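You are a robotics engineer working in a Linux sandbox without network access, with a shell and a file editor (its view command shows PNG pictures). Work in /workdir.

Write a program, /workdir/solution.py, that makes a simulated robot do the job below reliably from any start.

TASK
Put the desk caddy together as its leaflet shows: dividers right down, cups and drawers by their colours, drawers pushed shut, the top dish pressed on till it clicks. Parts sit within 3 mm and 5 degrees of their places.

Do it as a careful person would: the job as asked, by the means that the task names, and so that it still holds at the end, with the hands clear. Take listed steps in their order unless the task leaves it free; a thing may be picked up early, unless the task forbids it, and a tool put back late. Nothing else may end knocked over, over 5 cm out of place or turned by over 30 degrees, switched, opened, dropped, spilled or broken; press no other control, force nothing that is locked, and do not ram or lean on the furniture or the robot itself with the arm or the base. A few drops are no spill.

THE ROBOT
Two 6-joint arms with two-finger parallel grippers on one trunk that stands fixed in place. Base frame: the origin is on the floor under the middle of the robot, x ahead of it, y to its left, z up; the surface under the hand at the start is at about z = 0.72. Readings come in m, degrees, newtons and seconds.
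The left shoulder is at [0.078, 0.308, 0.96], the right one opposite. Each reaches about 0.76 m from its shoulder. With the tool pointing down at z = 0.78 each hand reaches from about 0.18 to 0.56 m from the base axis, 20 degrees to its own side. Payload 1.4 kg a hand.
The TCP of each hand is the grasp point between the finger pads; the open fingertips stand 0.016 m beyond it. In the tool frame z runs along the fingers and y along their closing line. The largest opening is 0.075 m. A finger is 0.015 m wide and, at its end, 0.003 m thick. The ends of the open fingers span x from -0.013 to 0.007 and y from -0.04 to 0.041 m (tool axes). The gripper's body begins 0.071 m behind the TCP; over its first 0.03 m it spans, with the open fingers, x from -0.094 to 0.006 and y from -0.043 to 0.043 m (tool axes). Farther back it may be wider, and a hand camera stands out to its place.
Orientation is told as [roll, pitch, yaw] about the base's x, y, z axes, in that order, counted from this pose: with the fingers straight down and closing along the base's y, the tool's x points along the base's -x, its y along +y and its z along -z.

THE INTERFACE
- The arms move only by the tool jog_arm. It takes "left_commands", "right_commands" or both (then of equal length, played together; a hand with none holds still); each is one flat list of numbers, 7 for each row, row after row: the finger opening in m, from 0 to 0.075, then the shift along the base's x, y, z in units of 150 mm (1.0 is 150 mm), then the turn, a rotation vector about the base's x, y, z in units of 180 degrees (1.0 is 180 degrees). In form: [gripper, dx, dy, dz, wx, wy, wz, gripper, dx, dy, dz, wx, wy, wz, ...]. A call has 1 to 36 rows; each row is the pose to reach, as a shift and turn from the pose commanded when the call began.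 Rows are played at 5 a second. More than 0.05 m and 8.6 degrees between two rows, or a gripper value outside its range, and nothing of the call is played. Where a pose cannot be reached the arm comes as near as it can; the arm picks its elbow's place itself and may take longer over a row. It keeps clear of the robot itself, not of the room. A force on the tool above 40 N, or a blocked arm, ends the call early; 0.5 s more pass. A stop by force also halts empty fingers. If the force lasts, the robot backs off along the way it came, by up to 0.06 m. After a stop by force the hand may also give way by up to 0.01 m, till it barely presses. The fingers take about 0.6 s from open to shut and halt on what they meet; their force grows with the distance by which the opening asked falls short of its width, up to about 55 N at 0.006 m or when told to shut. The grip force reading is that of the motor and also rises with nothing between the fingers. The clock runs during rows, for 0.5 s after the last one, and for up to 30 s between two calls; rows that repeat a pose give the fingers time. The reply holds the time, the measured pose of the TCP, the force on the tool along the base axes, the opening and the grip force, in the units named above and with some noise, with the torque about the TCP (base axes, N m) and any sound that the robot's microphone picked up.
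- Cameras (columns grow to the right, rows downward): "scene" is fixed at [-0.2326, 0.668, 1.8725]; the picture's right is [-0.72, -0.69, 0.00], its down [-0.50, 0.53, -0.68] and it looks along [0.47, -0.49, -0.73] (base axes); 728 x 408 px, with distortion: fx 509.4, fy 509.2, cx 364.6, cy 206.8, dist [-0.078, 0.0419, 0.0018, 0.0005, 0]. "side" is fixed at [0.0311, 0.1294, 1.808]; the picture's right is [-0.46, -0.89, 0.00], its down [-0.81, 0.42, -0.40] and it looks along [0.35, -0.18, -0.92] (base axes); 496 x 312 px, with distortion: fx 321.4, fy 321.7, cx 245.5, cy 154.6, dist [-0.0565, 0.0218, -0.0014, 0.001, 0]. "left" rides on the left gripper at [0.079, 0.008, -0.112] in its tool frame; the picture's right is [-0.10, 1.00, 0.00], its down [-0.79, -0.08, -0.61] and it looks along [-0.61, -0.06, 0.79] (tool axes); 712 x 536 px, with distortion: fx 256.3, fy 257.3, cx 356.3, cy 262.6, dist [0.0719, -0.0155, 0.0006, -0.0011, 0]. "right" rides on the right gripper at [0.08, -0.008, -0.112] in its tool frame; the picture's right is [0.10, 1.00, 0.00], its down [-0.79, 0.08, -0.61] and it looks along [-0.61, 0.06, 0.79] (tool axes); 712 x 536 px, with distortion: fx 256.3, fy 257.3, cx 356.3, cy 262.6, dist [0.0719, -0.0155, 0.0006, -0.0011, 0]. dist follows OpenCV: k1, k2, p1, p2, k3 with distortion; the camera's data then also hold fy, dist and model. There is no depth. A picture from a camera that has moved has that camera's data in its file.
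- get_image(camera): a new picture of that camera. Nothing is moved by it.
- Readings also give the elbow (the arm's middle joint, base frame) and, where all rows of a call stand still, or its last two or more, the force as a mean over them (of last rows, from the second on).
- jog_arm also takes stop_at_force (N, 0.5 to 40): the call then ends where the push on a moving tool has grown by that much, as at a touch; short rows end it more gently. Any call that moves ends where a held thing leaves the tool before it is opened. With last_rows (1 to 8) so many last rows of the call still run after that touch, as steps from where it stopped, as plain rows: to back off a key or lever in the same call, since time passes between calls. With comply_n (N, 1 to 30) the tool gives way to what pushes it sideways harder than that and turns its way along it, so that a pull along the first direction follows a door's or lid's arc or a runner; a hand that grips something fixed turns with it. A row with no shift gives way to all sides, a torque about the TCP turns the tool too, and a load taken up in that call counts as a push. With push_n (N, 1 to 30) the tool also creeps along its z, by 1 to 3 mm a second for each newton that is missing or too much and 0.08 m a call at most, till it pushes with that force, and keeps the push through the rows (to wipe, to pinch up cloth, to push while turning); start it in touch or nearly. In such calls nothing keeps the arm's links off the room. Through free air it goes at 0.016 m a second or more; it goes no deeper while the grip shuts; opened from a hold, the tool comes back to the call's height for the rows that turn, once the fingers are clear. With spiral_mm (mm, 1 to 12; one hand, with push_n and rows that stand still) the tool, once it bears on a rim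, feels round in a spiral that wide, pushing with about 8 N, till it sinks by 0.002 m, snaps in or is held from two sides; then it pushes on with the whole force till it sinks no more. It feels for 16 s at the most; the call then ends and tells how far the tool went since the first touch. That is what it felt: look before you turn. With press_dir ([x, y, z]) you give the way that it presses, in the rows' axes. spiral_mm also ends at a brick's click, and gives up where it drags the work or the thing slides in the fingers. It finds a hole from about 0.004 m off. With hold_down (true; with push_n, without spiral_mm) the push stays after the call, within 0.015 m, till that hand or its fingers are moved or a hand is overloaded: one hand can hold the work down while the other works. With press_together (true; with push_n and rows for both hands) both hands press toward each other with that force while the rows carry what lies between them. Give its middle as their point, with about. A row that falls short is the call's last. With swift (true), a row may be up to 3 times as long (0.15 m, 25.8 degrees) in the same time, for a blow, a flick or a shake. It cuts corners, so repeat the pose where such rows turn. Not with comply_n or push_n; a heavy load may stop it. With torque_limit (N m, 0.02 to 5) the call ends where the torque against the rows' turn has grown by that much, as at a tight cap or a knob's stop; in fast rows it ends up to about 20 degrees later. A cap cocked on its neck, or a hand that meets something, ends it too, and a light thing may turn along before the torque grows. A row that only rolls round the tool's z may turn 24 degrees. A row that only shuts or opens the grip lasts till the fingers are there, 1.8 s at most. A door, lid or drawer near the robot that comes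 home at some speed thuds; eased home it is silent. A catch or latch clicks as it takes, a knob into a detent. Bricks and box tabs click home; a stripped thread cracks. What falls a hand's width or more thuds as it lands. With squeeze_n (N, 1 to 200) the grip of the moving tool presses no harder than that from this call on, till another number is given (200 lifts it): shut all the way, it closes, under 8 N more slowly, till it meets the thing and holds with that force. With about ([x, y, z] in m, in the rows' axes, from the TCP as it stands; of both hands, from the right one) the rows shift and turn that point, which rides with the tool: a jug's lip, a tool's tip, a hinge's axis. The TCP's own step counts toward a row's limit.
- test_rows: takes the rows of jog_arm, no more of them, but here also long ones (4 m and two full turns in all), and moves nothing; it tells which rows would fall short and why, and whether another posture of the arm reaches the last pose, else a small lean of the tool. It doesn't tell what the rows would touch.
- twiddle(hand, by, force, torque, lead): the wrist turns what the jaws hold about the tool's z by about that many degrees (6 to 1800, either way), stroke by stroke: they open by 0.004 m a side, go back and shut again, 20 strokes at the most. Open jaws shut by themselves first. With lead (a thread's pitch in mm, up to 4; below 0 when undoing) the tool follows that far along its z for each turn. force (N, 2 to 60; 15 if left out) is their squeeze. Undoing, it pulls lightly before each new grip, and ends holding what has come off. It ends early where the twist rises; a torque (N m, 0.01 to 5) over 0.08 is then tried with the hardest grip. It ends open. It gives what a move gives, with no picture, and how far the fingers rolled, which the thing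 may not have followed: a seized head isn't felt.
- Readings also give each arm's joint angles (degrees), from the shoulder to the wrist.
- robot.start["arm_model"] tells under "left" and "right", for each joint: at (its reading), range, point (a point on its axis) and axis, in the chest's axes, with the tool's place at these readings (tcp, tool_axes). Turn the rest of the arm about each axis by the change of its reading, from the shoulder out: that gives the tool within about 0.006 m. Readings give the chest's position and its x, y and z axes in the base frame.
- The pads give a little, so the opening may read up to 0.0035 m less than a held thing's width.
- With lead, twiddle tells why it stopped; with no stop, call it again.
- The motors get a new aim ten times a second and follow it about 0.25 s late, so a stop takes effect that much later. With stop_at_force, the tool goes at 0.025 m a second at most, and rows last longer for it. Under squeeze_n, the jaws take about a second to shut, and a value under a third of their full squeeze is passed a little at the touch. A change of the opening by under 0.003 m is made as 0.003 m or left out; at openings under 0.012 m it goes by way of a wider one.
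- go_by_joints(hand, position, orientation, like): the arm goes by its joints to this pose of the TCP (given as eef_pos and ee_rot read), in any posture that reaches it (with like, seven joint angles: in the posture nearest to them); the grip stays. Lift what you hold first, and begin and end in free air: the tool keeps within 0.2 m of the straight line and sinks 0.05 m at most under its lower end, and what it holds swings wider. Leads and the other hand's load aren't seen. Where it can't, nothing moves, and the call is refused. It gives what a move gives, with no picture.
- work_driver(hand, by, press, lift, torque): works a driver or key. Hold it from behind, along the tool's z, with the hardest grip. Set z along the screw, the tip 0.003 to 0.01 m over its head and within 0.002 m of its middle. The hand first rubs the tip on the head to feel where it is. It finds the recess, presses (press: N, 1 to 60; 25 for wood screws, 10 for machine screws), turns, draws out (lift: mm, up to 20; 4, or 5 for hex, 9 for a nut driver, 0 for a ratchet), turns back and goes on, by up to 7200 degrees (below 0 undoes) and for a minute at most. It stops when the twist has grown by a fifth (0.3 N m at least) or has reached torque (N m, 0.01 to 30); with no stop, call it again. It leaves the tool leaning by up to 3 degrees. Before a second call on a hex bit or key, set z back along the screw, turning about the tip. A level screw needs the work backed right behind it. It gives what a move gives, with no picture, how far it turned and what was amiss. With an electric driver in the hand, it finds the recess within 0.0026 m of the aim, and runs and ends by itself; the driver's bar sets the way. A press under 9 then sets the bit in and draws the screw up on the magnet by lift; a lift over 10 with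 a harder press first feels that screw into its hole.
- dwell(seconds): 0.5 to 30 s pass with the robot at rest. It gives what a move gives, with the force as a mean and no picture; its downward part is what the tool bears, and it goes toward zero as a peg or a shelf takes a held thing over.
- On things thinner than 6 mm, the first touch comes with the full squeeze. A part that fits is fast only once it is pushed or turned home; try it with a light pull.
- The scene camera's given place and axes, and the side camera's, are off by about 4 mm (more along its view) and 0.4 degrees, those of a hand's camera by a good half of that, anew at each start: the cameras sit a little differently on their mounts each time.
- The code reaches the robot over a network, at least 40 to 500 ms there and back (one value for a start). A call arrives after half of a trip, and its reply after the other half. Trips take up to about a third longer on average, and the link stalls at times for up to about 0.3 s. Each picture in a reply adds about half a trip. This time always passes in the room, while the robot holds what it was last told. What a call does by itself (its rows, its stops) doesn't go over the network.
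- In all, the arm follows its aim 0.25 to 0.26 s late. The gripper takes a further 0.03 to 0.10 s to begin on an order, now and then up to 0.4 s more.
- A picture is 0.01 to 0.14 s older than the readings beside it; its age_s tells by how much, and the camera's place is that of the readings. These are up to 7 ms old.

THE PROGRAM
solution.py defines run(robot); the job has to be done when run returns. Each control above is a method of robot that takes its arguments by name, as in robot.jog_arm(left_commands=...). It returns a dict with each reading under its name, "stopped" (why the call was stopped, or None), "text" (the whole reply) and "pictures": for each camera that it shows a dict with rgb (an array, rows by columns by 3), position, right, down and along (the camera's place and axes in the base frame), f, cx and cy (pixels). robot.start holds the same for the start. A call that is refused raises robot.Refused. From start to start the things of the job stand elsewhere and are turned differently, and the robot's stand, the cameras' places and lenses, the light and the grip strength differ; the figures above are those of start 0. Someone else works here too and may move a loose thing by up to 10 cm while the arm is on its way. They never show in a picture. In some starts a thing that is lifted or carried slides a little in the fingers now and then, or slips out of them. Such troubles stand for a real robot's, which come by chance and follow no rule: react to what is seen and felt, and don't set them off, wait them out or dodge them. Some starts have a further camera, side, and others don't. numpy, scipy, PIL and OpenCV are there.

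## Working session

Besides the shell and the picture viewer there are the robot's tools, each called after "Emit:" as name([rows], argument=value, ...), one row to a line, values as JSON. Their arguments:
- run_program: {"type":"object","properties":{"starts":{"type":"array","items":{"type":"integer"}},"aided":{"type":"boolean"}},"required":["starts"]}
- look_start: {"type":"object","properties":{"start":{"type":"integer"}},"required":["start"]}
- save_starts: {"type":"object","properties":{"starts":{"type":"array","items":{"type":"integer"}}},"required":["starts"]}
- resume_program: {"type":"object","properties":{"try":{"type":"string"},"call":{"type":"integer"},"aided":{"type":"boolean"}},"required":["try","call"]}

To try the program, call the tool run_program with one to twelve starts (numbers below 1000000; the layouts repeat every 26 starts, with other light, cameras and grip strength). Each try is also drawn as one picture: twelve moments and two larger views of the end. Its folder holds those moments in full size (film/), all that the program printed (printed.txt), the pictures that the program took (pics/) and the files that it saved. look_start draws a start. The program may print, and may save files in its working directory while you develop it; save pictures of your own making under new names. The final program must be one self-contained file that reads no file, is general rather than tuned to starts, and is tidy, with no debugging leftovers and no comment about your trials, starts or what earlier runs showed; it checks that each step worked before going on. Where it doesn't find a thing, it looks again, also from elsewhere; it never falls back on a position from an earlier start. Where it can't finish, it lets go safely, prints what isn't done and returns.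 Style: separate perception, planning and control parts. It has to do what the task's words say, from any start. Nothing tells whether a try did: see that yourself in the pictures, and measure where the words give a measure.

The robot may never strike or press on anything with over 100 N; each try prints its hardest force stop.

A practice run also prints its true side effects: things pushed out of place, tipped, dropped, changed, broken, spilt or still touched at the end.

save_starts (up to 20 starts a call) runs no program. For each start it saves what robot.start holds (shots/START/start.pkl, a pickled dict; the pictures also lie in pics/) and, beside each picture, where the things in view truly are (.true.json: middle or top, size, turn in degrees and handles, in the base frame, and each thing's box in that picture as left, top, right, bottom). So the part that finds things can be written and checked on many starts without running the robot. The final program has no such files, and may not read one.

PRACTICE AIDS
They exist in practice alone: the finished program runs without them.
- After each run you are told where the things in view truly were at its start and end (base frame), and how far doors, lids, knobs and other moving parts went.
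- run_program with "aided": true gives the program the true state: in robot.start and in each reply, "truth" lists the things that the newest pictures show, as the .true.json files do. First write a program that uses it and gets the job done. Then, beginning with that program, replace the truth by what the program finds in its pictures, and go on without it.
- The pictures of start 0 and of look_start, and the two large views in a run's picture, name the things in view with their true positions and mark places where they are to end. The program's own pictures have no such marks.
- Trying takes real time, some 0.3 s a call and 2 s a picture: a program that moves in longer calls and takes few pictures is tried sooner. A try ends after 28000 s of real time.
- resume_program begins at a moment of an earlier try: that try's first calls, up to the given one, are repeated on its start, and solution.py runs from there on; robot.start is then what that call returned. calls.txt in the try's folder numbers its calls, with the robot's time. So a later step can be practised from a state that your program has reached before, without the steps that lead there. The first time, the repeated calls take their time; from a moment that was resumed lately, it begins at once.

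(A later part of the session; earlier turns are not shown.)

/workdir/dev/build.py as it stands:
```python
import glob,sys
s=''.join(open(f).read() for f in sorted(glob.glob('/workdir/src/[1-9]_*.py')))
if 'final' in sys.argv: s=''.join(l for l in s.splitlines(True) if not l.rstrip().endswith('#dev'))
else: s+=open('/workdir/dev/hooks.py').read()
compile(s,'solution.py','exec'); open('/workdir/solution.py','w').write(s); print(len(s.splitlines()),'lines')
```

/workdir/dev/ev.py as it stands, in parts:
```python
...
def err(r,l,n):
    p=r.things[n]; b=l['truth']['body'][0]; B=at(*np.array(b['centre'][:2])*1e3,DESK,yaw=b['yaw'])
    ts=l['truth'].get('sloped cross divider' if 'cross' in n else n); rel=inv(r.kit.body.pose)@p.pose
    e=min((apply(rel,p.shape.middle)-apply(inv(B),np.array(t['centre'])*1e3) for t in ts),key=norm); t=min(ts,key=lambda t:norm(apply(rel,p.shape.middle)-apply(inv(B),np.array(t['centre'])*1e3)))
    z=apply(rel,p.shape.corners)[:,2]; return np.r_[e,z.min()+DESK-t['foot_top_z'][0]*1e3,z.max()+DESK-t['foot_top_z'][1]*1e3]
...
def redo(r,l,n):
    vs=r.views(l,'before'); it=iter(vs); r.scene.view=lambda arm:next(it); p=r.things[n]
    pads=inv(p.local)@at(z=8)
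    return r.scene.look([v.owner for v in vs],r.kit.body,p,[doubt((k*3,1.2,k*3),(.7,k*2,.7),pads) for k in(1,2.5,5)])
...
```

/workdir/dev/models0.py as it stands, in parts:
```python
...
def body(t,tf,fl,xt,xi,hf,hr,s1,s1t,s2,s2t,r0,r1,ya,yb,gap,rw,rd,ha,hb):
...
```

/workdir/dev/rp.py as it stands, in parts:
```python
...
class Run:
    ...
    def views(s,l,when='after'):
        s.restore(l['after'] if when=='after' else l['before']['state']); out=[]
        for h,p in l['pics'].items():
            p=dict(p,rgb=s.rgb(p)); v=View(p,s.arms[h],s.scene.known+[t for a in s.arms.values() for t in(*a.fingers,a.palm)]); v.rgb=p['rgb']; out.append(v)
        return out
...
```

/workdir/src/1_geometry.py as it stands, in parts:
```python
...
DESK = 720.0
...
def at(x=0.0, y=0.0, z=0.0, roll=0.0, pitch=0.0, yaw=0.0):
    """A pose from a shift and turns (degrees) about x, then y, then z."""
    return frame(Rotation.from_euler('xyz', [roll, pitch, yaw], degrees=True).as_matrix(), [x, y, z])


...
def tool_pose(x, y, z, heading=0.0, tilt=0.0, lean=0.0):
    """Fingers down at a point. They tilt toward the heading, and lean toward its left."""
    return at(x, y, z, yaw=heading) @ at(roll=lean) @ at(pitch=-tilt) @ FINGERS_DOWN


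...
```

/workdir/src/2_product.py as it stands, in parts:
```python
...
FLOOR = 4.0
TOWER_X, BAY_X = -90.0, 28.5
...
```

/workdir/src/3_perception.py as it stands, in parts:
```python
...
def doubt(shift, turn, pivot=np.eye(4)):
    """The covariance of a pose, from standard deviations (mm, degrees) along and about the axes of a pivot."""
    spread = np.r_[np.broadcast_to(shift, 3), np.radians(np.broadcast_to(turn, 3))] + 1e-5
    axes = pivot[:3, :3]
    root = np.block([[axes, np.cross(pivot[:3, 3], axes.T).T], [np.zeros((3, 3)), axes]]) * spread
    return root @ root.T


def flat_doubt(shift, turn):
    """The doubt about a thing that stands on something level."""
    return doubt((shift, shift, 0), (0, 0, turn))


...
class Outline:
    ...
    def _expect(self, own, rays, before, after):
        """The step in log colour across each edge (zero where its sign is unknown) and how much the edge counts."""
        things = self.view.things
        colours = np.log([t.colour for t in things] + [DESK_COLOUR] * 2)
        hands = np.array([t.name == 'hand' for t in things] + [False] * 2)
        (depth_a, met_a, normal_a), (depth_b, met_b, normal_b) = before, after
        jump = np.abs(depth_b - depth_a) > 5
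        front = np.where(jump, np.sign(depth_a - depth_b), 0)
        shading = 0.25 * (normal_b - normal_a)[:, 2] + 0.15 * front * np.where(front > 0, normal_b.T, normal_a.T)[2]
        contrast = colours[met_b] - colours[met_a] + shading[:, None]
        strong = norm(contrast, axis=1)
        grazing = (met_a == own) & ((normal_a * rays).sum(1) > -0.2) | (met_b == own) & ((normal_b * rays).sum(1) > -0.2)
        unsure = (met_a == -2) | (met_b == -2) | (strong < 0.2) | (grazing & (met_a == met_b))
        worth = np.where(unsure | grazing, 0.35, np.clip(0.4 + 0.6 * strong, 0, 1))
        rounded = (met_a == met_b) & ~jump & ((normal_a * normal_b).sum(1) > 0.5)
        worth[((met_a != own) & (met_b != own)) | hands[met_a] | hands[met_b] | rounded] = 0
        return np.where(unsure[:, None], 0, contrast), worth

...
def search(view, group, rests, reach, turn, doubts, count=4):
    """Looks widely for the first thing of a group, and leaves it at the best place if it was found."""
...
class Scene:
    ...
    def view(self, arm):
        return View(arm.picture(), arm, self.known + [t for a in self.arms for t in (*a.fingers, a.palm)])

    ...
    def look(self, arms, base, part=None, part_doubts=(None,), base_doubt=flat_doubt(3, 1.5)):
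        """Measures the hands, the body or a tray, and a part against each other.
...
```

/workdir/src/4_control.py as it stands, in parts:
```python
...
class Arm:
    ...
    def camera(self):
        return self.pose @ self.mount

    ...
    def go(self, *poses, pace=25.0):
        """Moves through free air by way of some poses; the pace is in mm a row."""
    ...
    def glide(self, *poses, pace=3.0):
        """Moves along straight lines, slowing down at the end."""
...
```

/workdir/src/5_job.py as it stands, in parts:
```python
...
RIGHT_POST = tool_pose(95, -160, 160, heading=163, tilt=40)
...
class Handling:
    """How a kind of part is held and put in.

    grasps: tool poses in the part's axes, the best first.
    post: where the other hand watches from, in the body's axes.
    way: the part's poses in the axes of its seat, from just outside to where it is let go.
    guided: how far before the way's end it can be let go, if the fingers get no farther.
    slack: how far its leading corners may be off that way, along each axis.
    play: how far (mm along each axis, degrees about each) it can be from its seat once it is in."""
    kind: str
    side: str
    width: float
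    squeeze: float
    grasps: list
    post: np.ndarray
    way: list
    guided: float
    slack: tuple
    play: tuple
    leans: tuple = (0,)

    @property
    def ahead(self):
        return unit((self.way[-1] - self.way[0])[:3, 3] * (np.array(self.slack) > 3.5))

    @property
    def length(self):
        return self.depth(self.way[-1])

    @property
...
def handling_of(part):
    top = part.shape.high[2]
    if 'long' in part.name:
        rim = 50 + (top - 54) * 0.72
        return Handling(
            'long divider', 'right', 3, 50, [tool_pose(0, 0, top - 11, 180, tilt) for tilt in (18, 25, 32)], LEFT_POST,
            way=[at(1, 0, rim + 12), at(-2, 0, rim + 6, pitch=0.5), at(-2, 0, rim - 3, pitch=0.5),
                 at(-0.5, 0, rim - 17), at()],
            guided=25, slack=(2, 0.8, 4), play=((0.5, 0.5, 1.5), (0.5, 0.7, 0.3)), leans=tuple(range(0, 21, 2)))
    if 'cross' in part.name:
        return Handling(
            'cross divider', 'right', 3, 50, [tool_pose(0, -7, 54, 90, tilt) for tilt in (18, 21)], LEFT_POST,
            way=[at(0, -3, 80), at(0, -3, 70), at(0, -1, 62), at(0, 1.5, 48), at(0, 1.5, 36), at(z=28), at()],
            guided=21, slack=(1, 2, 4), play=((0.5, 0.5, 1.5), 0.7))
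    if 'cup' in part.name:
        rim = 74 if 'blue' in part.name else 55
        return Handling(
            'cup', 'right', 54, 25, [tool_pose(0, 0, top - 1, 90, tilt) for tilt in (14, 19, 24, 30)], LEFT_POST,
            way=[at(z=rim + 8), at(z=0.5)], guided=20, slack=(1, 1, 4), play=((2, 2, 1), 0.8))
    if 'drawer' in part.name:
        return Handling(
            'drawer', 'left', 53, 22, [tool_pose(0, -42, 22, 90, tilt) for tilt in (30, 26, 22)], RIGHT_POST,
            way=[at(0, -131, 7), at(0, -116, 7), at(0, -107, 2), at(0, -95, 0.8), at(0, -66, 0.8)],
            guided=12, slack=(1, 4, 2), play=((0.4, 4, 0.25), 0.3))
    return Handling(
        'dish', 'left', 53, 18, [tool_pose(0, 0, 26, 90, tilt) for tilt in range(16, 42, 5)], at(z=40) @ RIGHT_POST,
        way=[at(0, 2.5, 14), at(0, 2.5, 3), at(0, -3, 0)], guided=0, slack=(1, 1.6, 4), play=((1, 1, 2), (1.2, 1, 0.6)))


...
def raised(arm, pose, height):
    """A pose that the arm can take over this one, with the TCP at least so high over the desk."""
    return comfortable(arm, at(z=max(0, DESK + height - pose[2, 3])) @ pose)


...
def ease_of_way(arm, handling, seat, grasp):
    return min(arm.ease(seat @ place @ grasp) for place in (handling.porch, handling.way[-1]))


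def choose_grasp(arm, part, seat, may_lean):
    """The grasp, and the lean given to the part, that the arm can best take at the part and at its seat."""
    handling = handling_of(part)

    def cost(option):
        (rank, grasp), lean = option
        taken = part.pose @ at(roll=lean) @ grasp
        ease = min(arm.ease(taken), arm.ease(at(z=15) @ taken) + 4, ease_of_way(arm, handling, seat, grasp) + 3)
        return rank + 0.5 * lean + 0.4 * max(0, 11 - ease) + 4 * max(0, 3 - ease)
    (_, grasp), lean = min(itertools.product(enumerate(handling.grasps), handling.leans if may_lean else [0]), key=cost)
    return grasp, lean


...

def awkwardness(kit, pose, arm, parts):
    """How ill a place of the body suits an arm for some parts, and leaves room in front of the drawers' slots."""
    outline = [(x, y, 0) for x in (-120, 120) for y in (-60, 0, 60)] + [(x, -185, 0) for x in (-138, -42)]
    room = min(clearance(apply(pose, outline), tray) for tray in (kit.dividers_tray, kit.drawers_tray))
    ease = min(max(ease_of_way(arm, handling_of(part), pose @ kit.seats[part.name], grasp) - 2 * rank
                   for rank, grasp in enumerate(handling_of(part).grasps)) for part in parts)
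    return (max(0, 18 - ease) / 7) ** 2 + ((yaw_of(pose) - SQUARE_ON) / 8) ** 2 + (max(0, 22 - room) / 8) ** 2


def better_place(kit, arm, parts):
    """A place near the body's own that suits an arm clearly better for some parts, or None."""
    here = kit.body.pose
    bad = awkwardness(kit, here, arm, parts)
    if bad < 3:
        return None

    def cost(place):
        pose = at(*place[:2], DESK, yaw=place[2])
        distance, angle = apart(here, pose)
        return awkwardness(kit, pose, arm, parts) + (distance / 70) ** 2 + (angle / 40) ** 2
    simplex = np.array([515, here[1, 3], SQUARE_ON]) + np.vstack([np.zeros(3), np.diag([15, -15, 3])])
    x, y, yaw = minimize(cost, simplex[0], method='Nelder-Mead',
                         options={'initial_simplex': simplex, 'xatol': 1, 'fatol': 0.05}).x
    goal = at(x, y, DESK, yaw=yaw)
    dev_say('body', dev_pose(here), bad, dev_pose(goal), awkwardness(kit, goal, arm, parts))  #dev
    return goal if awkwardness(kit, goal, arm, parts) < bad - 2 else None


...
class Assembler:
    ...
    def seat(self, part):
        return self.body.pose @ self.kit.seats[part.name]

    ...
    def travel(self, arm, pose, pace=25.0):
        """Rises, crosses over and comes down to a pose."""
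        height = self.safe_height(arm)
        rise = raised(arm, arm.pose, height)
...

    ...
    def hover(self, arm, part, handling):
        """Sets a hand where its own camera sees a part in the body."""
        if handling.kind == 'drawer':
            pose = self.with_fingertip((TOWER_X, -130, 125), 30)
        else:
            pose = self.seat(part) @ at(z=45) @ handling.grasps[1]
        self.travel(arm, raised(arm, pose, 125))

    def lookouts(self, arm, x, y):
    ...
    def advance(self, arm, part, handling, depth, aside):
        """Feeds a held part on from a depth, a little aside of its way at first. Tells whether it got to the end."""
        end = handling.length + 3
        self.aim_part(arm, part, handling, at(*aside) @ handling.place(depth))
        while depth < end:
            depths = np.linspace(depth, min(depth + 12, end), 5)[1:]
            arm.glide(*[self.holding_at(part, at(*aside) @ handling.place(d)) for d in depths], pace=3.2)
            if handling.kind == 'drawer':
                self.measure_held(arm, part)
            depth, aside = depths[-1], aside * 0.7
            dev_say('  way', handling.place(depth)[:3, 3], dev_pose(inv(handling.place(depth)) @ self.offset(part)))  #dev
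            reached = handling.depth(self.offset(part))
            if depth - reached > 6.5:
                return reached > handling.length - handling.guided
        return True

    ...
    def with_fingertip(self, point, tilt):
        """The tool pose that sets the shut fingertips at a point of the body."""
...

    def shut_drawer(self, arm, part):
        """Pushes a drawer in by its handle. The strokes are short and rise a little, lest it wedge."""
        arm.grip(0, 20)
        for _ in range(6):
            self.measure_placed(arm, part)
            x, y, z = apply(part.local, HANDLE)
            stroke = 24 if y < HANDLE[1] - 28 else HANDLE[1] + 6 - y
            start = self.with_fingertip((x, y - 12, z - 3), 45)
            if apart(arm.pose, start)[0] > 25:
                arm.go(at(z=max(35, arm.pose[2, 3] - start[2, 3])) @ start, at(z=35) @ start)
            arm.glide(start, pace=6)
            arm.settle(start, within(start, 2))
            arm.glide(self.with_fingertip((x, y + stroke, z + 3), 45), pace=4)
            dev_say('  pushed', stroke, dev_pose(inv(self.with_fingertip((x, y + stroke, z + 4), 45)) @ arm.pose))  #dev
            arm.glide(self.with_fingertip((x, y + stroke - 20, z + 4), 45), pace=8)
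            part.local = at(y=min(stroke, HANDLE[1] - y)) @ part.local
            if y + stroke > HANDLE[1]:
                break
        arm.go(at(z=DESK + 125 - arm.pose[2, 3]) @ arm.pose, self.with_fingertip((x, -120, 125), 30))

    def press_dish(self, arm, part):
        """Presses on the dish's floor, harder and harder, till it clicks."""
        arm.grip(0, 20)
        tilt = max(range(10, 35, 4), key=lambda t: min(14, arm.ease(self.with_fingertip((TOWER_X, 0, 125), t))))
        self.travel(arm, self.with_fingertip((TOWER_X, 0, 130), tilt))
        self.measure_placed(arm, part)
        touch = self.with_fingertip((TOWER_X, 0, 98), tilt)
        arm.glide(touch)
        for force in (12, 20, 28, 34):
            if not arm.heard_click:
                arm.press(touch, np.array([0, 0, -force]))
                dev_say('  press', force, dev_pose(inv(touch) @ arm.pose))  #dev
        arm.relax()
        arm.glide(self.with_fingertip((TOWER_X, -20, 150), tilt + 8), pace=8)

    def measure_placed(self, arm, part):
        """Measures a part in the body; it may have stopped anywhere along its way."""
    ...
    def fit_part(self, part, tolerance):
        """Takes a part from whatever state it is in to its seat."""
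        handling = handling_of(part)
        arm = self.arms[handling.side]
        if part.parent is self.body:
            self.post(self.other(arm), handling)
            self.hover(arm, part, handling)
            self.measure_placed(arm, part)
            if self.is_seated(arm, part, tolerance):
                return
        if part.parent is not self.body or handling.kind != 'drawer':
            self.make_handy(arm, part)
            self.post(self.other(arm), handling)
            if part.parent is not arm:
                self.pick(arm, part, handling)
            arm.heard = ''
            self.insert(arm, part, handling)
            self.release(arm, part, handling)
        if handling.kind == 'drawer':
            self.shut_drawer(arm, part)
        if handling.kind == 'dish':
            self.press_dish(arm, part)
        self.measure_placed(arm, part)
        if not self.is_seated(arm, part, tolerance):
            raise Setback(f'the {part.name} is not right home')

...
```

```bash
cd /workdir/dev; cat ev.py; cat t36.py | head -30
```

```text
"""evaluate held-part looks against truth: ev.py PATTERN RUN..."""
exec(open('/workdir/dev/rp.py').read())
import sys,re
def err(r,l,n):
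    p=r.things[n]; b=l['truth']['body'][0]; B=at(*np.array(b['centre'][:2])*1e3,DESK,yaw=b['yaw'])
    ts=l['truth'].get('sloped cross divider' if 'cross' in n else n); rel=inv(r.kit.body.pose)@p.pose
    e=min((apply(rel,p.shape.middle)-apply(inv(B),np.array(t['centre'])*1e3) for t in ts),key=norm); t=min(ts,key=lambda t:norm(apply(rel,p.shape.middle)-apply(inv(B),np.array(t['centre'])*1e3)))
    z=apply(rel,p.shape.corners)[:,2]; return np.r_[e,z.min()+DESK-t['foot_top_z'][0]*1e3,z.max()+DESK-t['foot_top_z'][1]*1e3]
def held(r,pat,per=4):
    cnt=Counter()
    for l in r.looks:
        b=l['before']
        if not b or len(l['pics'])<2: continue
        n=b['stages'][-1][0][0]
        if re.search(pat,n) and b['state']['things'][n][0] in('left','right') and cnt[n]<per:
            cnt[n]+=1; yield l,n
def redo(r,l,n):
    vs=r.views(l,'before'); it=iter(vs); r.scene.view=lambda arm:next(it); p=r.things[n]
    pads=inv(p.local)@at(z=8)
    return r.scene.look([v.owner for v in vs],r.kit.body,p,[doubt((k*3,1.2,k*3),(.7,k*2,.7),pads) for k in(1,2.5,5)])
if __name__=='__main__':
    res={}
    for rn in sys.argv[2:]:
        r=Run(rn)
        for l,n in held(r,sys.argv[1],3):
            f=redo(r,l,n); res.setdefault(n,[]).append(np.r_[err(r,l,n),f.support[r.things[n]]*10,f.support[r.kit.body]*10])
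    for n,v in res.items(): v=np.array(v); print(f'{n:20s}',len(v),'mean',v.mean(0).round(1),'sd',v.std(0).round(1),'max',abs(v[:,:3]).max().round(1))
exec(open('/workdir/dev/ev.py').read().split("if __name__")[0])
for rn in sys.argv[2:]:
    r=Run(rn)
    for l in r.looks:
        b=l['before']
        if not b or len(l['pics'])<2: continue
        n=b['stages'][-1][0][0]
        if not re.search(sys.argv[1],n): continue
        par=b['state']['things'][n][0]
        if par=='body':
            vs=r.views(l,'before'); it=iter(vs); r.scene.view=lambda arm:next(it); p=r.things[n]
            f=r.scene.look([v.owner for v in vs],r.kit.body,p,[doubt((2,2,1.0),.8)],flat_doubt(4,2))
        else: f=redo(r,l,n)
        p=r.things[n]
        print(rn,l['call'],n,par,'err',err(r,l,n)[:3].round(1),'est',dev_pose(inv(r.kit.body.pose@r.kit.seats[n])@p.pose).round(1),'%.2f %.0f'%(f.support[p],f.amount[p]))
```

```bash
cd /workdir/dev; cat > t42.py <<'E'
"""support and error for dividers, held and placed"""
exec(open('/workdir/dev/ev.py').read().split("if __name__")[0])
res={}
for rn in sys.argv[2:]:
    r=Run(rn); cnt=Counter()
    for l in r.looks:
        b=l['before']
        if not b or len(l['pics'])<2: continue
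        n=b['stages'][-1][0][0]
        if not re.search(sys.argv[1],n): continue
        par=b['state']['things'][n][0]; cnt[n,par]+=1
        if cnt[n,par]>2: continue
        if par=='body':
            vs=r.views(l,'before'); it=iter(vs); r.scene.view=lambda arm:next(it); p=r.things[n]; h=handling_of(p)
            f=r.scene.look([v.owner for v in vs],r.kit.body,p,[doubt(h.play[0]+e*np.abs(h.ahead),h.play[1]) for e in (0,10)],flat_doubt(4,2))
        else: f=redo(r,l,n)
        res.setdefault((n,par),[]).append(np.r_[err(r,l,n)[:3],f.support[r.things[n]],f.support[r.kit.body]])
for k,v in res.items(): v=np.array(v); print(f'{k[0]:20s}{k[1]:6s}',len(v),'mean',v.mean(0).round(2),'sd',v[:,:3].std(0).round(1),'max',abs(v[:,:3]).max().round(1),'min sup',v[:,3].min().round(2))
E
export OMP_NUM_THREADS=1; time (python3 t42.py "divider|cup" 025_start38 025_start41 025_start42 025_start45 025_start46 025_start48 > /tmp/a.txt); cat /tmp/a.txt
python3 - <<'E'
import re
p='/workdir/src/3_perception.py'; s=open(p).read()
s=s.replace("""        shading = 0.25 * (normal_b - normal_a)[:, 2] + 0.15 * front * np.where(front > 0, normal_b.T, normal_a.T)[2]
""","""        shading = 0.25 * (normal_b - normal_a)[:, 2] + 0.15 * front * np.where(front > 0, normal_b.T, normal_a.T)[2]
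        walled = np.array([t.name == 'body' for t in things] + [False] * 2)
        for sign, (depth, met, normal) in ((1, before), (-1, after)):
            low = self.view.owner.camera[2, 3] + depth * rays[:, 2] < DESK + FLOOR + 1
            shading += 0.5 * sign * (jump & walled[met] & low & (normal[:, 2] > 0.9))
""")
open(p,'w').write(s)
E
python3 t42.py "divider|cup" 025_start38 025_start41 025_start42 025_start45 025_start46 025_start48
```

```text
low long divider    right  12 mean [-0.18  0.42  0.23  0.53  0.71] sd [0.5 0.4 0.4] max 1.3 min sup 0.44
low long divider    body   7 mean [-0.06 -0.14  0.03  0.3   0.7 ] sd [0.6 0.4 0.2] max 1.3 min sup 0.23
tall long divider   right  12 mean [-0.37  0.27  0.12  0.59  0.72] sd [0.4 0.4 0.3] max 1.0 min sup 0.53
tall long divider   body   7 mean [ 0.34 -0.44 -0.    0.34  0.69] sd [0.6 0.4 0.2] max 1.2 min sup 0.25
left cross divider  right  12 mean [0.35 0.73 0.35 0.59 0.69] sd [0.4 0.5 0.5] max 1.6 min sup 0.51
left cross divider  body   6 mean [0.02 0.15 0.04 0.65 0.67] sd [0.2 0.5 0.1] max 0.9 min sup 0.63
right cross divider right  12 mean [0.22 0.31 0.24 0.59 0.7 ] sd [0.3 0.5 0.2] max 1.0 min sup 0.49
right cross divider body   6 mean [-0.15  0.21  0.02  0.63  0.66] sd [0.5 0.8 0. ] max 1.1 min sup 0.59
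blue cup            right  12 mean [0.07 0.42 0.26 0.6  0.71] sd [0.2 0.4 0.3] max 1.1 min sup 0.56
blue cup            body   6 mean [-0.21  0.5  -0.41  0.54  0.7 ] sd [0.2 0.3 0.1] max 0.8 min sup 0.51
pink cup            right  12 mean [-0.3   0.21  0.58  0.5   0.66] sd [0.5 0.5 0.4] max 1.4 min sup 0.46
pink cup            body   6 mean [-0.31  0.27 -0.18  0.45  0.64] sd [0.6 0.3 0.1] max 1.6 min sup 0.43
low long divider    right  12 mean [-0.01  0.41  0.23  0.61  0.73] sd [0.5 0.4 0.4] max 1.0 min sup 0.54
low long divider    body   7 mean [-0.11 -0.02  0.04  0.42  0.72] sd [0.6 0.4 0.2] max 1.3 min sup 0.34
tall long divider   right  12 mean [-0.26  0.33  0.09  0.66  0.74] sd [0.5 0.4 0.3] max 1.0 min sup 0.59
tall long divider   body   7 mean [ 0.26 -0.38  1.44  0.45  0.71] sd [0.7 0.5 3.7] max 10.5 min sup 0.38
left cross divider  right  12 mean [0.36 0.74 0.42 0.6  0.71] sd [0.4 0.6 0.6] max 2.0 min sup 0.54
left cross divider  body   6 mean [0.01 0.15 0.12 0.69 0.69] sd [0.2 0.4 0.1] max 0.9 min sup 0.66
right cross divider right  12 mean [0.2  0.34 0.3  0.6  0.72] sd [0.3 0.5 0.2] max 1.0 min sup 0.52
right cross divider body   6 mean [-0.17  0.2   0.09  0.66  0.69] sd [0.5 0.8 0. ] max 1.1 min sup 0.61
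blue cup            right  12 mean [0.07 0.45 0.25 0.6  0.73] sd [0.2 0.4 0.3] max 1.1 min sup 0.56
blue cup            body   6 mean [-0.22  0.51 -0.41  0.54  0.72] sd [0.3 0.3 0.1] max 0.9 min sup 0.51
pink cup            right  12 mean [-0.27  0.16  0.61  0.5   0.69] sd [0.5 0.5 0.4] max 1.4 min sup 0.46
pink cup            body   6 mean [-0.29  0.19 -0.14  0.45  0.67] sd [0.6 0.3 0.1] max 1.6 min sup 0.43
real	1m4.317s
user	1m0.837s
sys	0m1.828s
```

```bash
cd /workdir/dev; cat > t43.py <<'E'
"""placed long dividers: score as a function of height"""
exec(open('/workdir/dev/ev.py').read().split("if __name__")[0])
for rn in sys.argv[2:]:
    r=Run(rn); cnt=Counter()
    for l in r.looks:
        b=l['before']
        if not b or len(l['pics'])<2: continue
        n=b['stages'][-1][0][0]
        if not re.search(sys.argv[1],n) or b['state']['things'][n][0]!='body': continue
        out=[]
        for z,e in ((0,0),(0,10),(5,0),(10,0),(-5,0)):
            vs=r.views(l,'before'); it=iter(vs); r.scene.view=lambda arm:next(it); p=r.things[n]; h=handling_of(p); p.local=p.local@at(z=z)
            f=r.scene.look([v.owner for v in vs],r.kit.body,p,[doubt(h.play[0]+e*np.abs(h.ahead),h.play[1])],flat_doubt(4,2))
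            out.append('%5.1f:%.2f'%(err(r,l,n)[2],f.support[p]))
        print(rn,l['call'],n,*out)
E
export OMP_NUM_THREADS=1; python3 t43.py "long" 025_start38 025_start41 025_start42 025_start45 025_start46 025_start48
```

```text
025_start38 116 low long divider  -0.3:0.45  -0.4:0.46  -0.1:0.43  10.3:0.36  -0.8:0.45
025_start38 148 tall long divider  -0.4:0.38  -0.4:0.38   8.9:0.38   9.4:0.38  -0.9:0.41
025_start38 158 tall long divider   0.4:0.53   0.5:0.53   1.0:0.52  10.7:0.51  -0.7:0.47
025_start41 80 low long divider  -0.1:0.33  -0.3:0.33   0.5:0.34  10.0:0.27  -0.5:0.36
025_start41 90 low long divider   0.3:0.43   0.3:0.43   1.0:0.44   9.2:0.34  -0.2:0.43
025_start41 139 tall long divider   0.8:0.47  10.5:0.51   9.1:0.52  10.2:0.29  -4.8:0.37
025_start42 95 low long divider  -0.0:0.43  -0.0:0.43   0.4:0.42   6.6:0.38  -0.6:0.51
025_start42 154 tall long divider  -0.2:0.45  -0.3:0.46   0.2:0.44   8.5:0.38  -0.6:0.49
025_start45 91 low long divider   0.3:0.42   0.3:0.42   0.7:0.42   8.1:0.37  -1.6:0.48
025_start45 127 tall long divider   0.0:0.42   0.0:0.42   0.4:0.42   8.3:0.40  -0.5:0.48
025_start46 118 low long divider   0.1:0.42   0.1:0.41   0.6:0.42   8.4:0.31  -2.3:0.41
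025_start46 155 tall long divider  -0.4:0.49  -0.4:0.49  -0.1:0.46   8.5:0.43  -0.8:0.47
025_start48 109 low long divider   0.0:0.41   0.1:0.42   0.4:0.42  10.8:0.35  -0.2:0.44
025_start48 147 tall long divider   0.2:0.40   0.3:0.41   0.8:0.41   8.6:0.39  -0.4:0.44
```

```bash
cd /workdir; python3 - <<'E'
p='/workdir/src/5_job.py'; s=open(p).read()
def rep(a,b,n=1):
    global s
    assert s.count(a)==n,(a,s.count(a)); s=s.replace(a,b)
rep('''    play: how far (mm along each axis, degrees about each) it can be from its seat once it is in."""''',
'''    play: how far (mm along each axis, degrees about each) it can be from its seat once it is in.
    leans: how far (degrees) it can be tipped in its holder by the closing fingers.
    stride: how far it is fed in before its place is checked again."""''')
rep('''    leans: tuple = (0,)
''','''    leans: tuple = (0,)
    stride: float = 12.0
''')
rep('''        'dish', 'left', 53, 18, [tool_pose(0, 0, 26, 90, tilt) for tilt in range(16, 42, 5)], at(z=40) @ RIGHT_POST,
        way=[at(0, 2.5, 14), at(0, 2.5, 3), at(0, -3, 0)], guided=0, slack=(1, 1.6, 4), play=((1, 1, 2), (1.2, 1, 0.6)))
''','''        'dish', 'left', 53, 18, [tool_pose(0, 0, 26, 90, tilt) for tilt in range(20, 46, 5)], at(z=40) @ RIGHT_POST,
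        way=[at(-1.5, -2.5, 15.5, -4, 4), at(-1.5, -2.5, 7.5, -4, 4), at(0.7, 1.5, 5.5, -3.5, 3.5), at(0.3, 1, 3)],
        guided=0, slack=(1, 1.2, 4), play=((1, 1, 2), (1.2, 1, 0.6)), stride=2.0)
''')
rep('''def choose_grasp(arm, part, seat, may_lean):
    """The grasp, and the lean given to the part, that the arm can best take at the part and at its seat."""
    handling = handling_of(part)

    def cost(option):
        (rank, grasp), lean = option
        taken = part.pose @ at(roll=lean) @ grasp
        ease = min(arm.ease(taken), arm.ease(at(z=15) @ taken) + 4, ease_of_way(arm, handling, seat, grasp) + 3)
        return rank + 0.5 * lean + 0.4 * max(0, 11 - ease) + 4 * max(0, 3 - ease)
    (_, grasp), lean = min(itertools.product(enumerate(handling.grasps), handling.leans if may_lean else [0]), key=cost)
    return grasp, lean
''','''def ease_of_pick(arm, part, grasp, lean):
    taken = part.pose @ at(roll=lean) @ grasp
    return min(arm.ease(taken), arm.ease(at(z=15) @ taken) + 4)


def choose_grasp(arm, part, seat, may_lean):
    """The grasp, and the lean given to the part, that the arm can best take at the part and at its seat."""
    handling = handling_of(part)

    def cost(option):
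        (rank, grasp), lean = option
        pick, way = ease_of_pick(arm, part, grasp, lean), ease_of_way(arm, handling, seat, grasp)
        return (rank + 0.5 * lean + 0.4 * max(0, 11 - pick) + 0.25 * max(0, 18 - way)
                + 4 * max(0, 3 - pick, -way))
    (_, grasp), lean = min(itertools.product(enumerate(handling.grasps), handling.leans if may_lean else [0]), key=cost)
    return grasp, lean


def possible_grasps(arm, part):
    """The grasp in which a part is held, or those in which it can be picked up, the best first."""
    if part.parent is arm:
        return [inv(part.local)]
    handling = handling_of(part)
    eases = [max(ease_of_pick(arm, part, grasp, lean) for lean in handling.leans) for grasp in handling.grasps]
    return [grasp for grasp, ease in zip(handling.grasps, eases) if ease >= min(5, max(eases))]
''')
rep('''def awkwardness(kit, pose, arm, parts):
    """How ill a place of the body suits an arm for some parts, and leaves room in front of the drawers' slots."""''',
'''def awkwardness(kit, pose, arm, grasps):
    """How ill a place of the body suits an arm with some parts' grasps, and how little room it leaves the drawers."""''')
rep('''                   for rank, grasp in enumerate(handling_of(part).grasps)) for part in parts)
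    return (max(0, 18 - ease) / 7) ** 2''','''                   for rank, grasp in enumerate(options)) for part, options in grasps.items())
    return (max(0, 20 - ease) / 7) ** 2''')
rep('''    here = kit.body.pose
    bad = awkwardness(kit, here, arm, parts)''','''    here, grasps = kit.body.pose, {part: possible_grasps(arm, part) for part in parts}
    bad = awkwardness(kit, here, arm, grasps)''')
rep("return awkwardness(kit, pose, arm, parts) + (dist","return awkwardness(kit, pose, arm, grasps) + (dist")
rep("awkwardness(kit, goal, arm, parts)","awkwardness(kit, goal, arm, grasps)",2)
rep('''        """Sets a hand where its own camera sees a part in the body."""
        if handling.kind == 'drawer':
            pose = self.with_fingertip((TOWER_X, -130, 125), 30)
        else:
            pose = self.seat(part) @ at(z=45) @ handling.grasps[1]
        self.travel(arm, raised(arm, pose, 125))
''','''        """Sets a hand where its own camera sees a part in the body from the front."""
        y, tilt = (-138, 30) if handling.kind == 'drawer' else (-20, 22)
        self.travel(arm, raised(arm, self.seat(part) @ tool_pose(0, y, part.shape.high[2] + 45, 90, tilt), 135))
''')
rep('''            depths = np.linspace(depth, min(depth + 12, end), 5)[1:]
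''','''            depths = np.linspace(depth, min(depth + handling.stride, end), 2 + int(handling.stride / 4))[1:]
''')
rep('''        arm.go(at(z=DESK + 125 - arm.pose[2, 3]) @ arm.pose, self.with_fingertip((x, -120, 125), 30))
''','')
rep('''        arm.glide(self.with_fingertip((TOWER_X, -20, 150), tilt + 8), pace=8)
''','''        arm.glide(self.with_fingertip((TOWER_X, 0, 135), tilt), pace=8)
''')
rep('''            self.press_dish(arm, part)
        self.measure_placed(arm, part)
''','''            self.press_dish(arm, part)
        self.hover(arm, part, handling)
        self.measure_placed(arm, part)
''')
open(p,'w').write(s)
E
cat dev/t34.py
```

```text
exec(open('/workdir/dev/rp.py').read())
r=Run('022_start4'); k=r.kit
st=r.looks[12]["after"]; r.restore(st)
for a in r.arms.values(): a.offsets=np.zeros(6); a.local=np.eye(4)
def layout(n):
    out={}
    for f in glob.glob(f'/workdir/shots/{n}/pics/*.true.json'):
        for t in json.load(open(f))['things']:
            if 'yaw' in t and 'foot_top_z' in t: out[TN.get(t['name'],t['name'])]=tpose(dict(t,yaw=(t['yaw']%180)-180))
    return out
if __name__=='__main__':
  for n in range(26):
    L=layout(n)
    if not all(t in L for t in ('body','dividers tray','drawers tray')): print(n,'missing'); continue
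    for t in (k.body,k.dividers_tray,k.drawers_tray): t.local=L[t.name]
    home=k.body.pose; s=''; t0=time.time()
    for side in('right','left'):
        a=r.arms[side]; parts=[p for p in k.parts if handling_of(p).side==side]
        g=better_place(k,a,parts)
        if g is not None: k.body.local=g; s+=f" >>{dev_pose(g)[[0,1,5]].round()}"
        for p in parts[1:3]+parts[4:5] if side=='right' else parts[::3]:
            h=handling_of(p); seat=k.body.pose@k.seats[p.name]; gr,lean=choose_grasp(a,p,seat,True)
            s+=f" | {np.degrees(np.arccos(-gr[2,2])):.0f}{'/%d'%lean if lean else ''} {a.ease(p.pose@at(roll=lean)@gr):.0f},{ease_of_way(a,h,seat,gr):.0f}"
    print(n,dev_pose(home)[[0,1,5]].round(),s,'%.1fs'%(time.time()-t0))
```

```bash
cd /workdir/dev; export OMP_NUM_THREADS=1; python3 t34.py; python3 build.py
```

```text
0 [562. -61. -96.]  >>[523. -68. -91.] | 32/4 12,24 | 18 63,29 | 30 20,31 | 30 10,18 | 30 74,20 0.5s
1 [514. -27. -94.]  | 25/12 12,13 | 18 67,15 | 30 33,21 | 30 24,14 | 25 68,28 0.1s
2 [502. -39. -95.]  >>[501. -39. -90.] | 25/8 12,22 | 18 65,30 | 24 35,14 >>[522. -48. -90.] | 30 32,14 | 30 63,32 0.7s
3 [526. -26. -86.]  >>[511. -34. -90.] | 32/6 13,24 | 18 66,22 | 30 36,26 | 22 28,13 | 25 69,30 0.4s
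4 [558. -29. -82.]  >>[515. -40. -91.] | 32/10 12,23 | 18 68,22 | 30 31,26 | 22 40,18 | 25 62,23 0.3s
5 [513. -43. -96.]  >>[512. -43. -90.] | 25/12 15,14 | 18 65,26 | 30 36,29 | 22 35,15 | 25 65,24 0.4s
6 [ 463.  -95. -124.]  >>[463. -95. -91.] | 18/8 10,28 | 18 67,42 | 14 48,21 >>[521. -95. -91.] | 30 33,14 | 35 65,23 1.0s
7 [510.  21. -93.]  >>[487.   4. -90.] | 25/16 17,19 | 18 62,19 | 30 40,26 >>[521.   5. -91.] | 30 42,14 | 20 25,21 0.9s
8 [535. -32. -92.]  >>[514. -40. -91.] | 25/12 8,12 | 18 66,23 | 30 34,27 | 22 42,17 | 25 56,24 0.4s
9 [567. -35. -94.]  >>[519. -48. -92.] | 32/4 17,23 | 18 65,22 | 30 29,26 | 26 43,18 | 25 37,16 0.4s
10 missing
11 [564. -42. -62.]  >>[517. -54. -90.] | 32/8 10,24 | 18 64,27 | 30 40,30 | 22 13,19 | 25 72,14 0.4s
12 [565. -49. -91.]  >>[521. -57. -91.] | 32/10 11,23 | 18 66,25 | 30 34,29 | 30 26,15 | 30 69,28 0.3s
13 [547. -19. -88.]  >>[514. -39. -90.] | 25/8 7,12 | 18 66,23 | 30 30,26 | 22 22,16 | 25 69,25 0.4s
14 [502. -23. -97.]  >>[501. -24. -90.] | 25/2 11,17 | 18 67,24 | 30 36,29 >>[521. -27. -90.] | 30 31,15 | 25 62,24 0.8s
15 [504. -49. -98.]  | 18/8 19,20 | 18 67,28 | 24 41,18 | 26 40,18 | 25 54,22 0.1s
16 [537. -17. -94.]  >>[509. -29. -90.] | 32/8 13,25 | 18 68,21 | 30 31,26 >>[522. -29. -90.] | 30 35,15 | 25 58,23 0.6s
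17 [547. -31. -88.]  >>[512. -34. -90.] | 25/2 10,12 | 18 59,22 | 30 7,26 | 22 55,14 | 25 12,29 0.4s
18 [547. -15. -98.]  >>[511. -32. -90.] | 32/8 11,24 | 18 63,21 | 30 42,25 | 22 34,13 | 25 66,30 0.5s
19 [504. -27. -91.]  >>[475. -28. -89.] | 18 15,21 | 18 58,33 | 19 14,11 >>[526. -32. -88.] | 30 27,15 | 25 64,20 1.0s
20 [558. -34. -88.]  >>[517. -50. -91.] | 32/8 9,24 | 18 62,25 | 30 43,29 | 26 31,15 | 25 65,16 0.4s
21 [541. -32. -99.]  >>[515. -40. -91.] | 32/2 18,24 | 18 63,22 | 30 18,26 | 22 38,18 | 25 63,23 0.5s
22 [ 521.  -14. -108.]  >>[505. -24. -91.] | 25/6 16,14 | 18 63,21 | 30 22,26 >>[521. -24. -90.] | 26 13,19 | 25 72,26 0.8s
23 [ 557.  -21. -114.]  >>[517. -42. -92.] | 25/14 16,12 | 18 64,21 | 30 38,25 | 26 30,17 | 25 66,20 0.5s
24 [567. -41. -82.]  >>[519. -54. -91.] | 32/8 13,24 | 18 67,25 | 30 33,29 | 26 24,17 | 30 71,31 0.4s
25 [ 493.  -36. -104.]  >>[493. -36. -91.] | 18/8 12,17 | 18 66,31 | 24 42,19 >>[521. -42. -90.] | 30 21,15 | 25 69,17 0.7s
1582 lines
```

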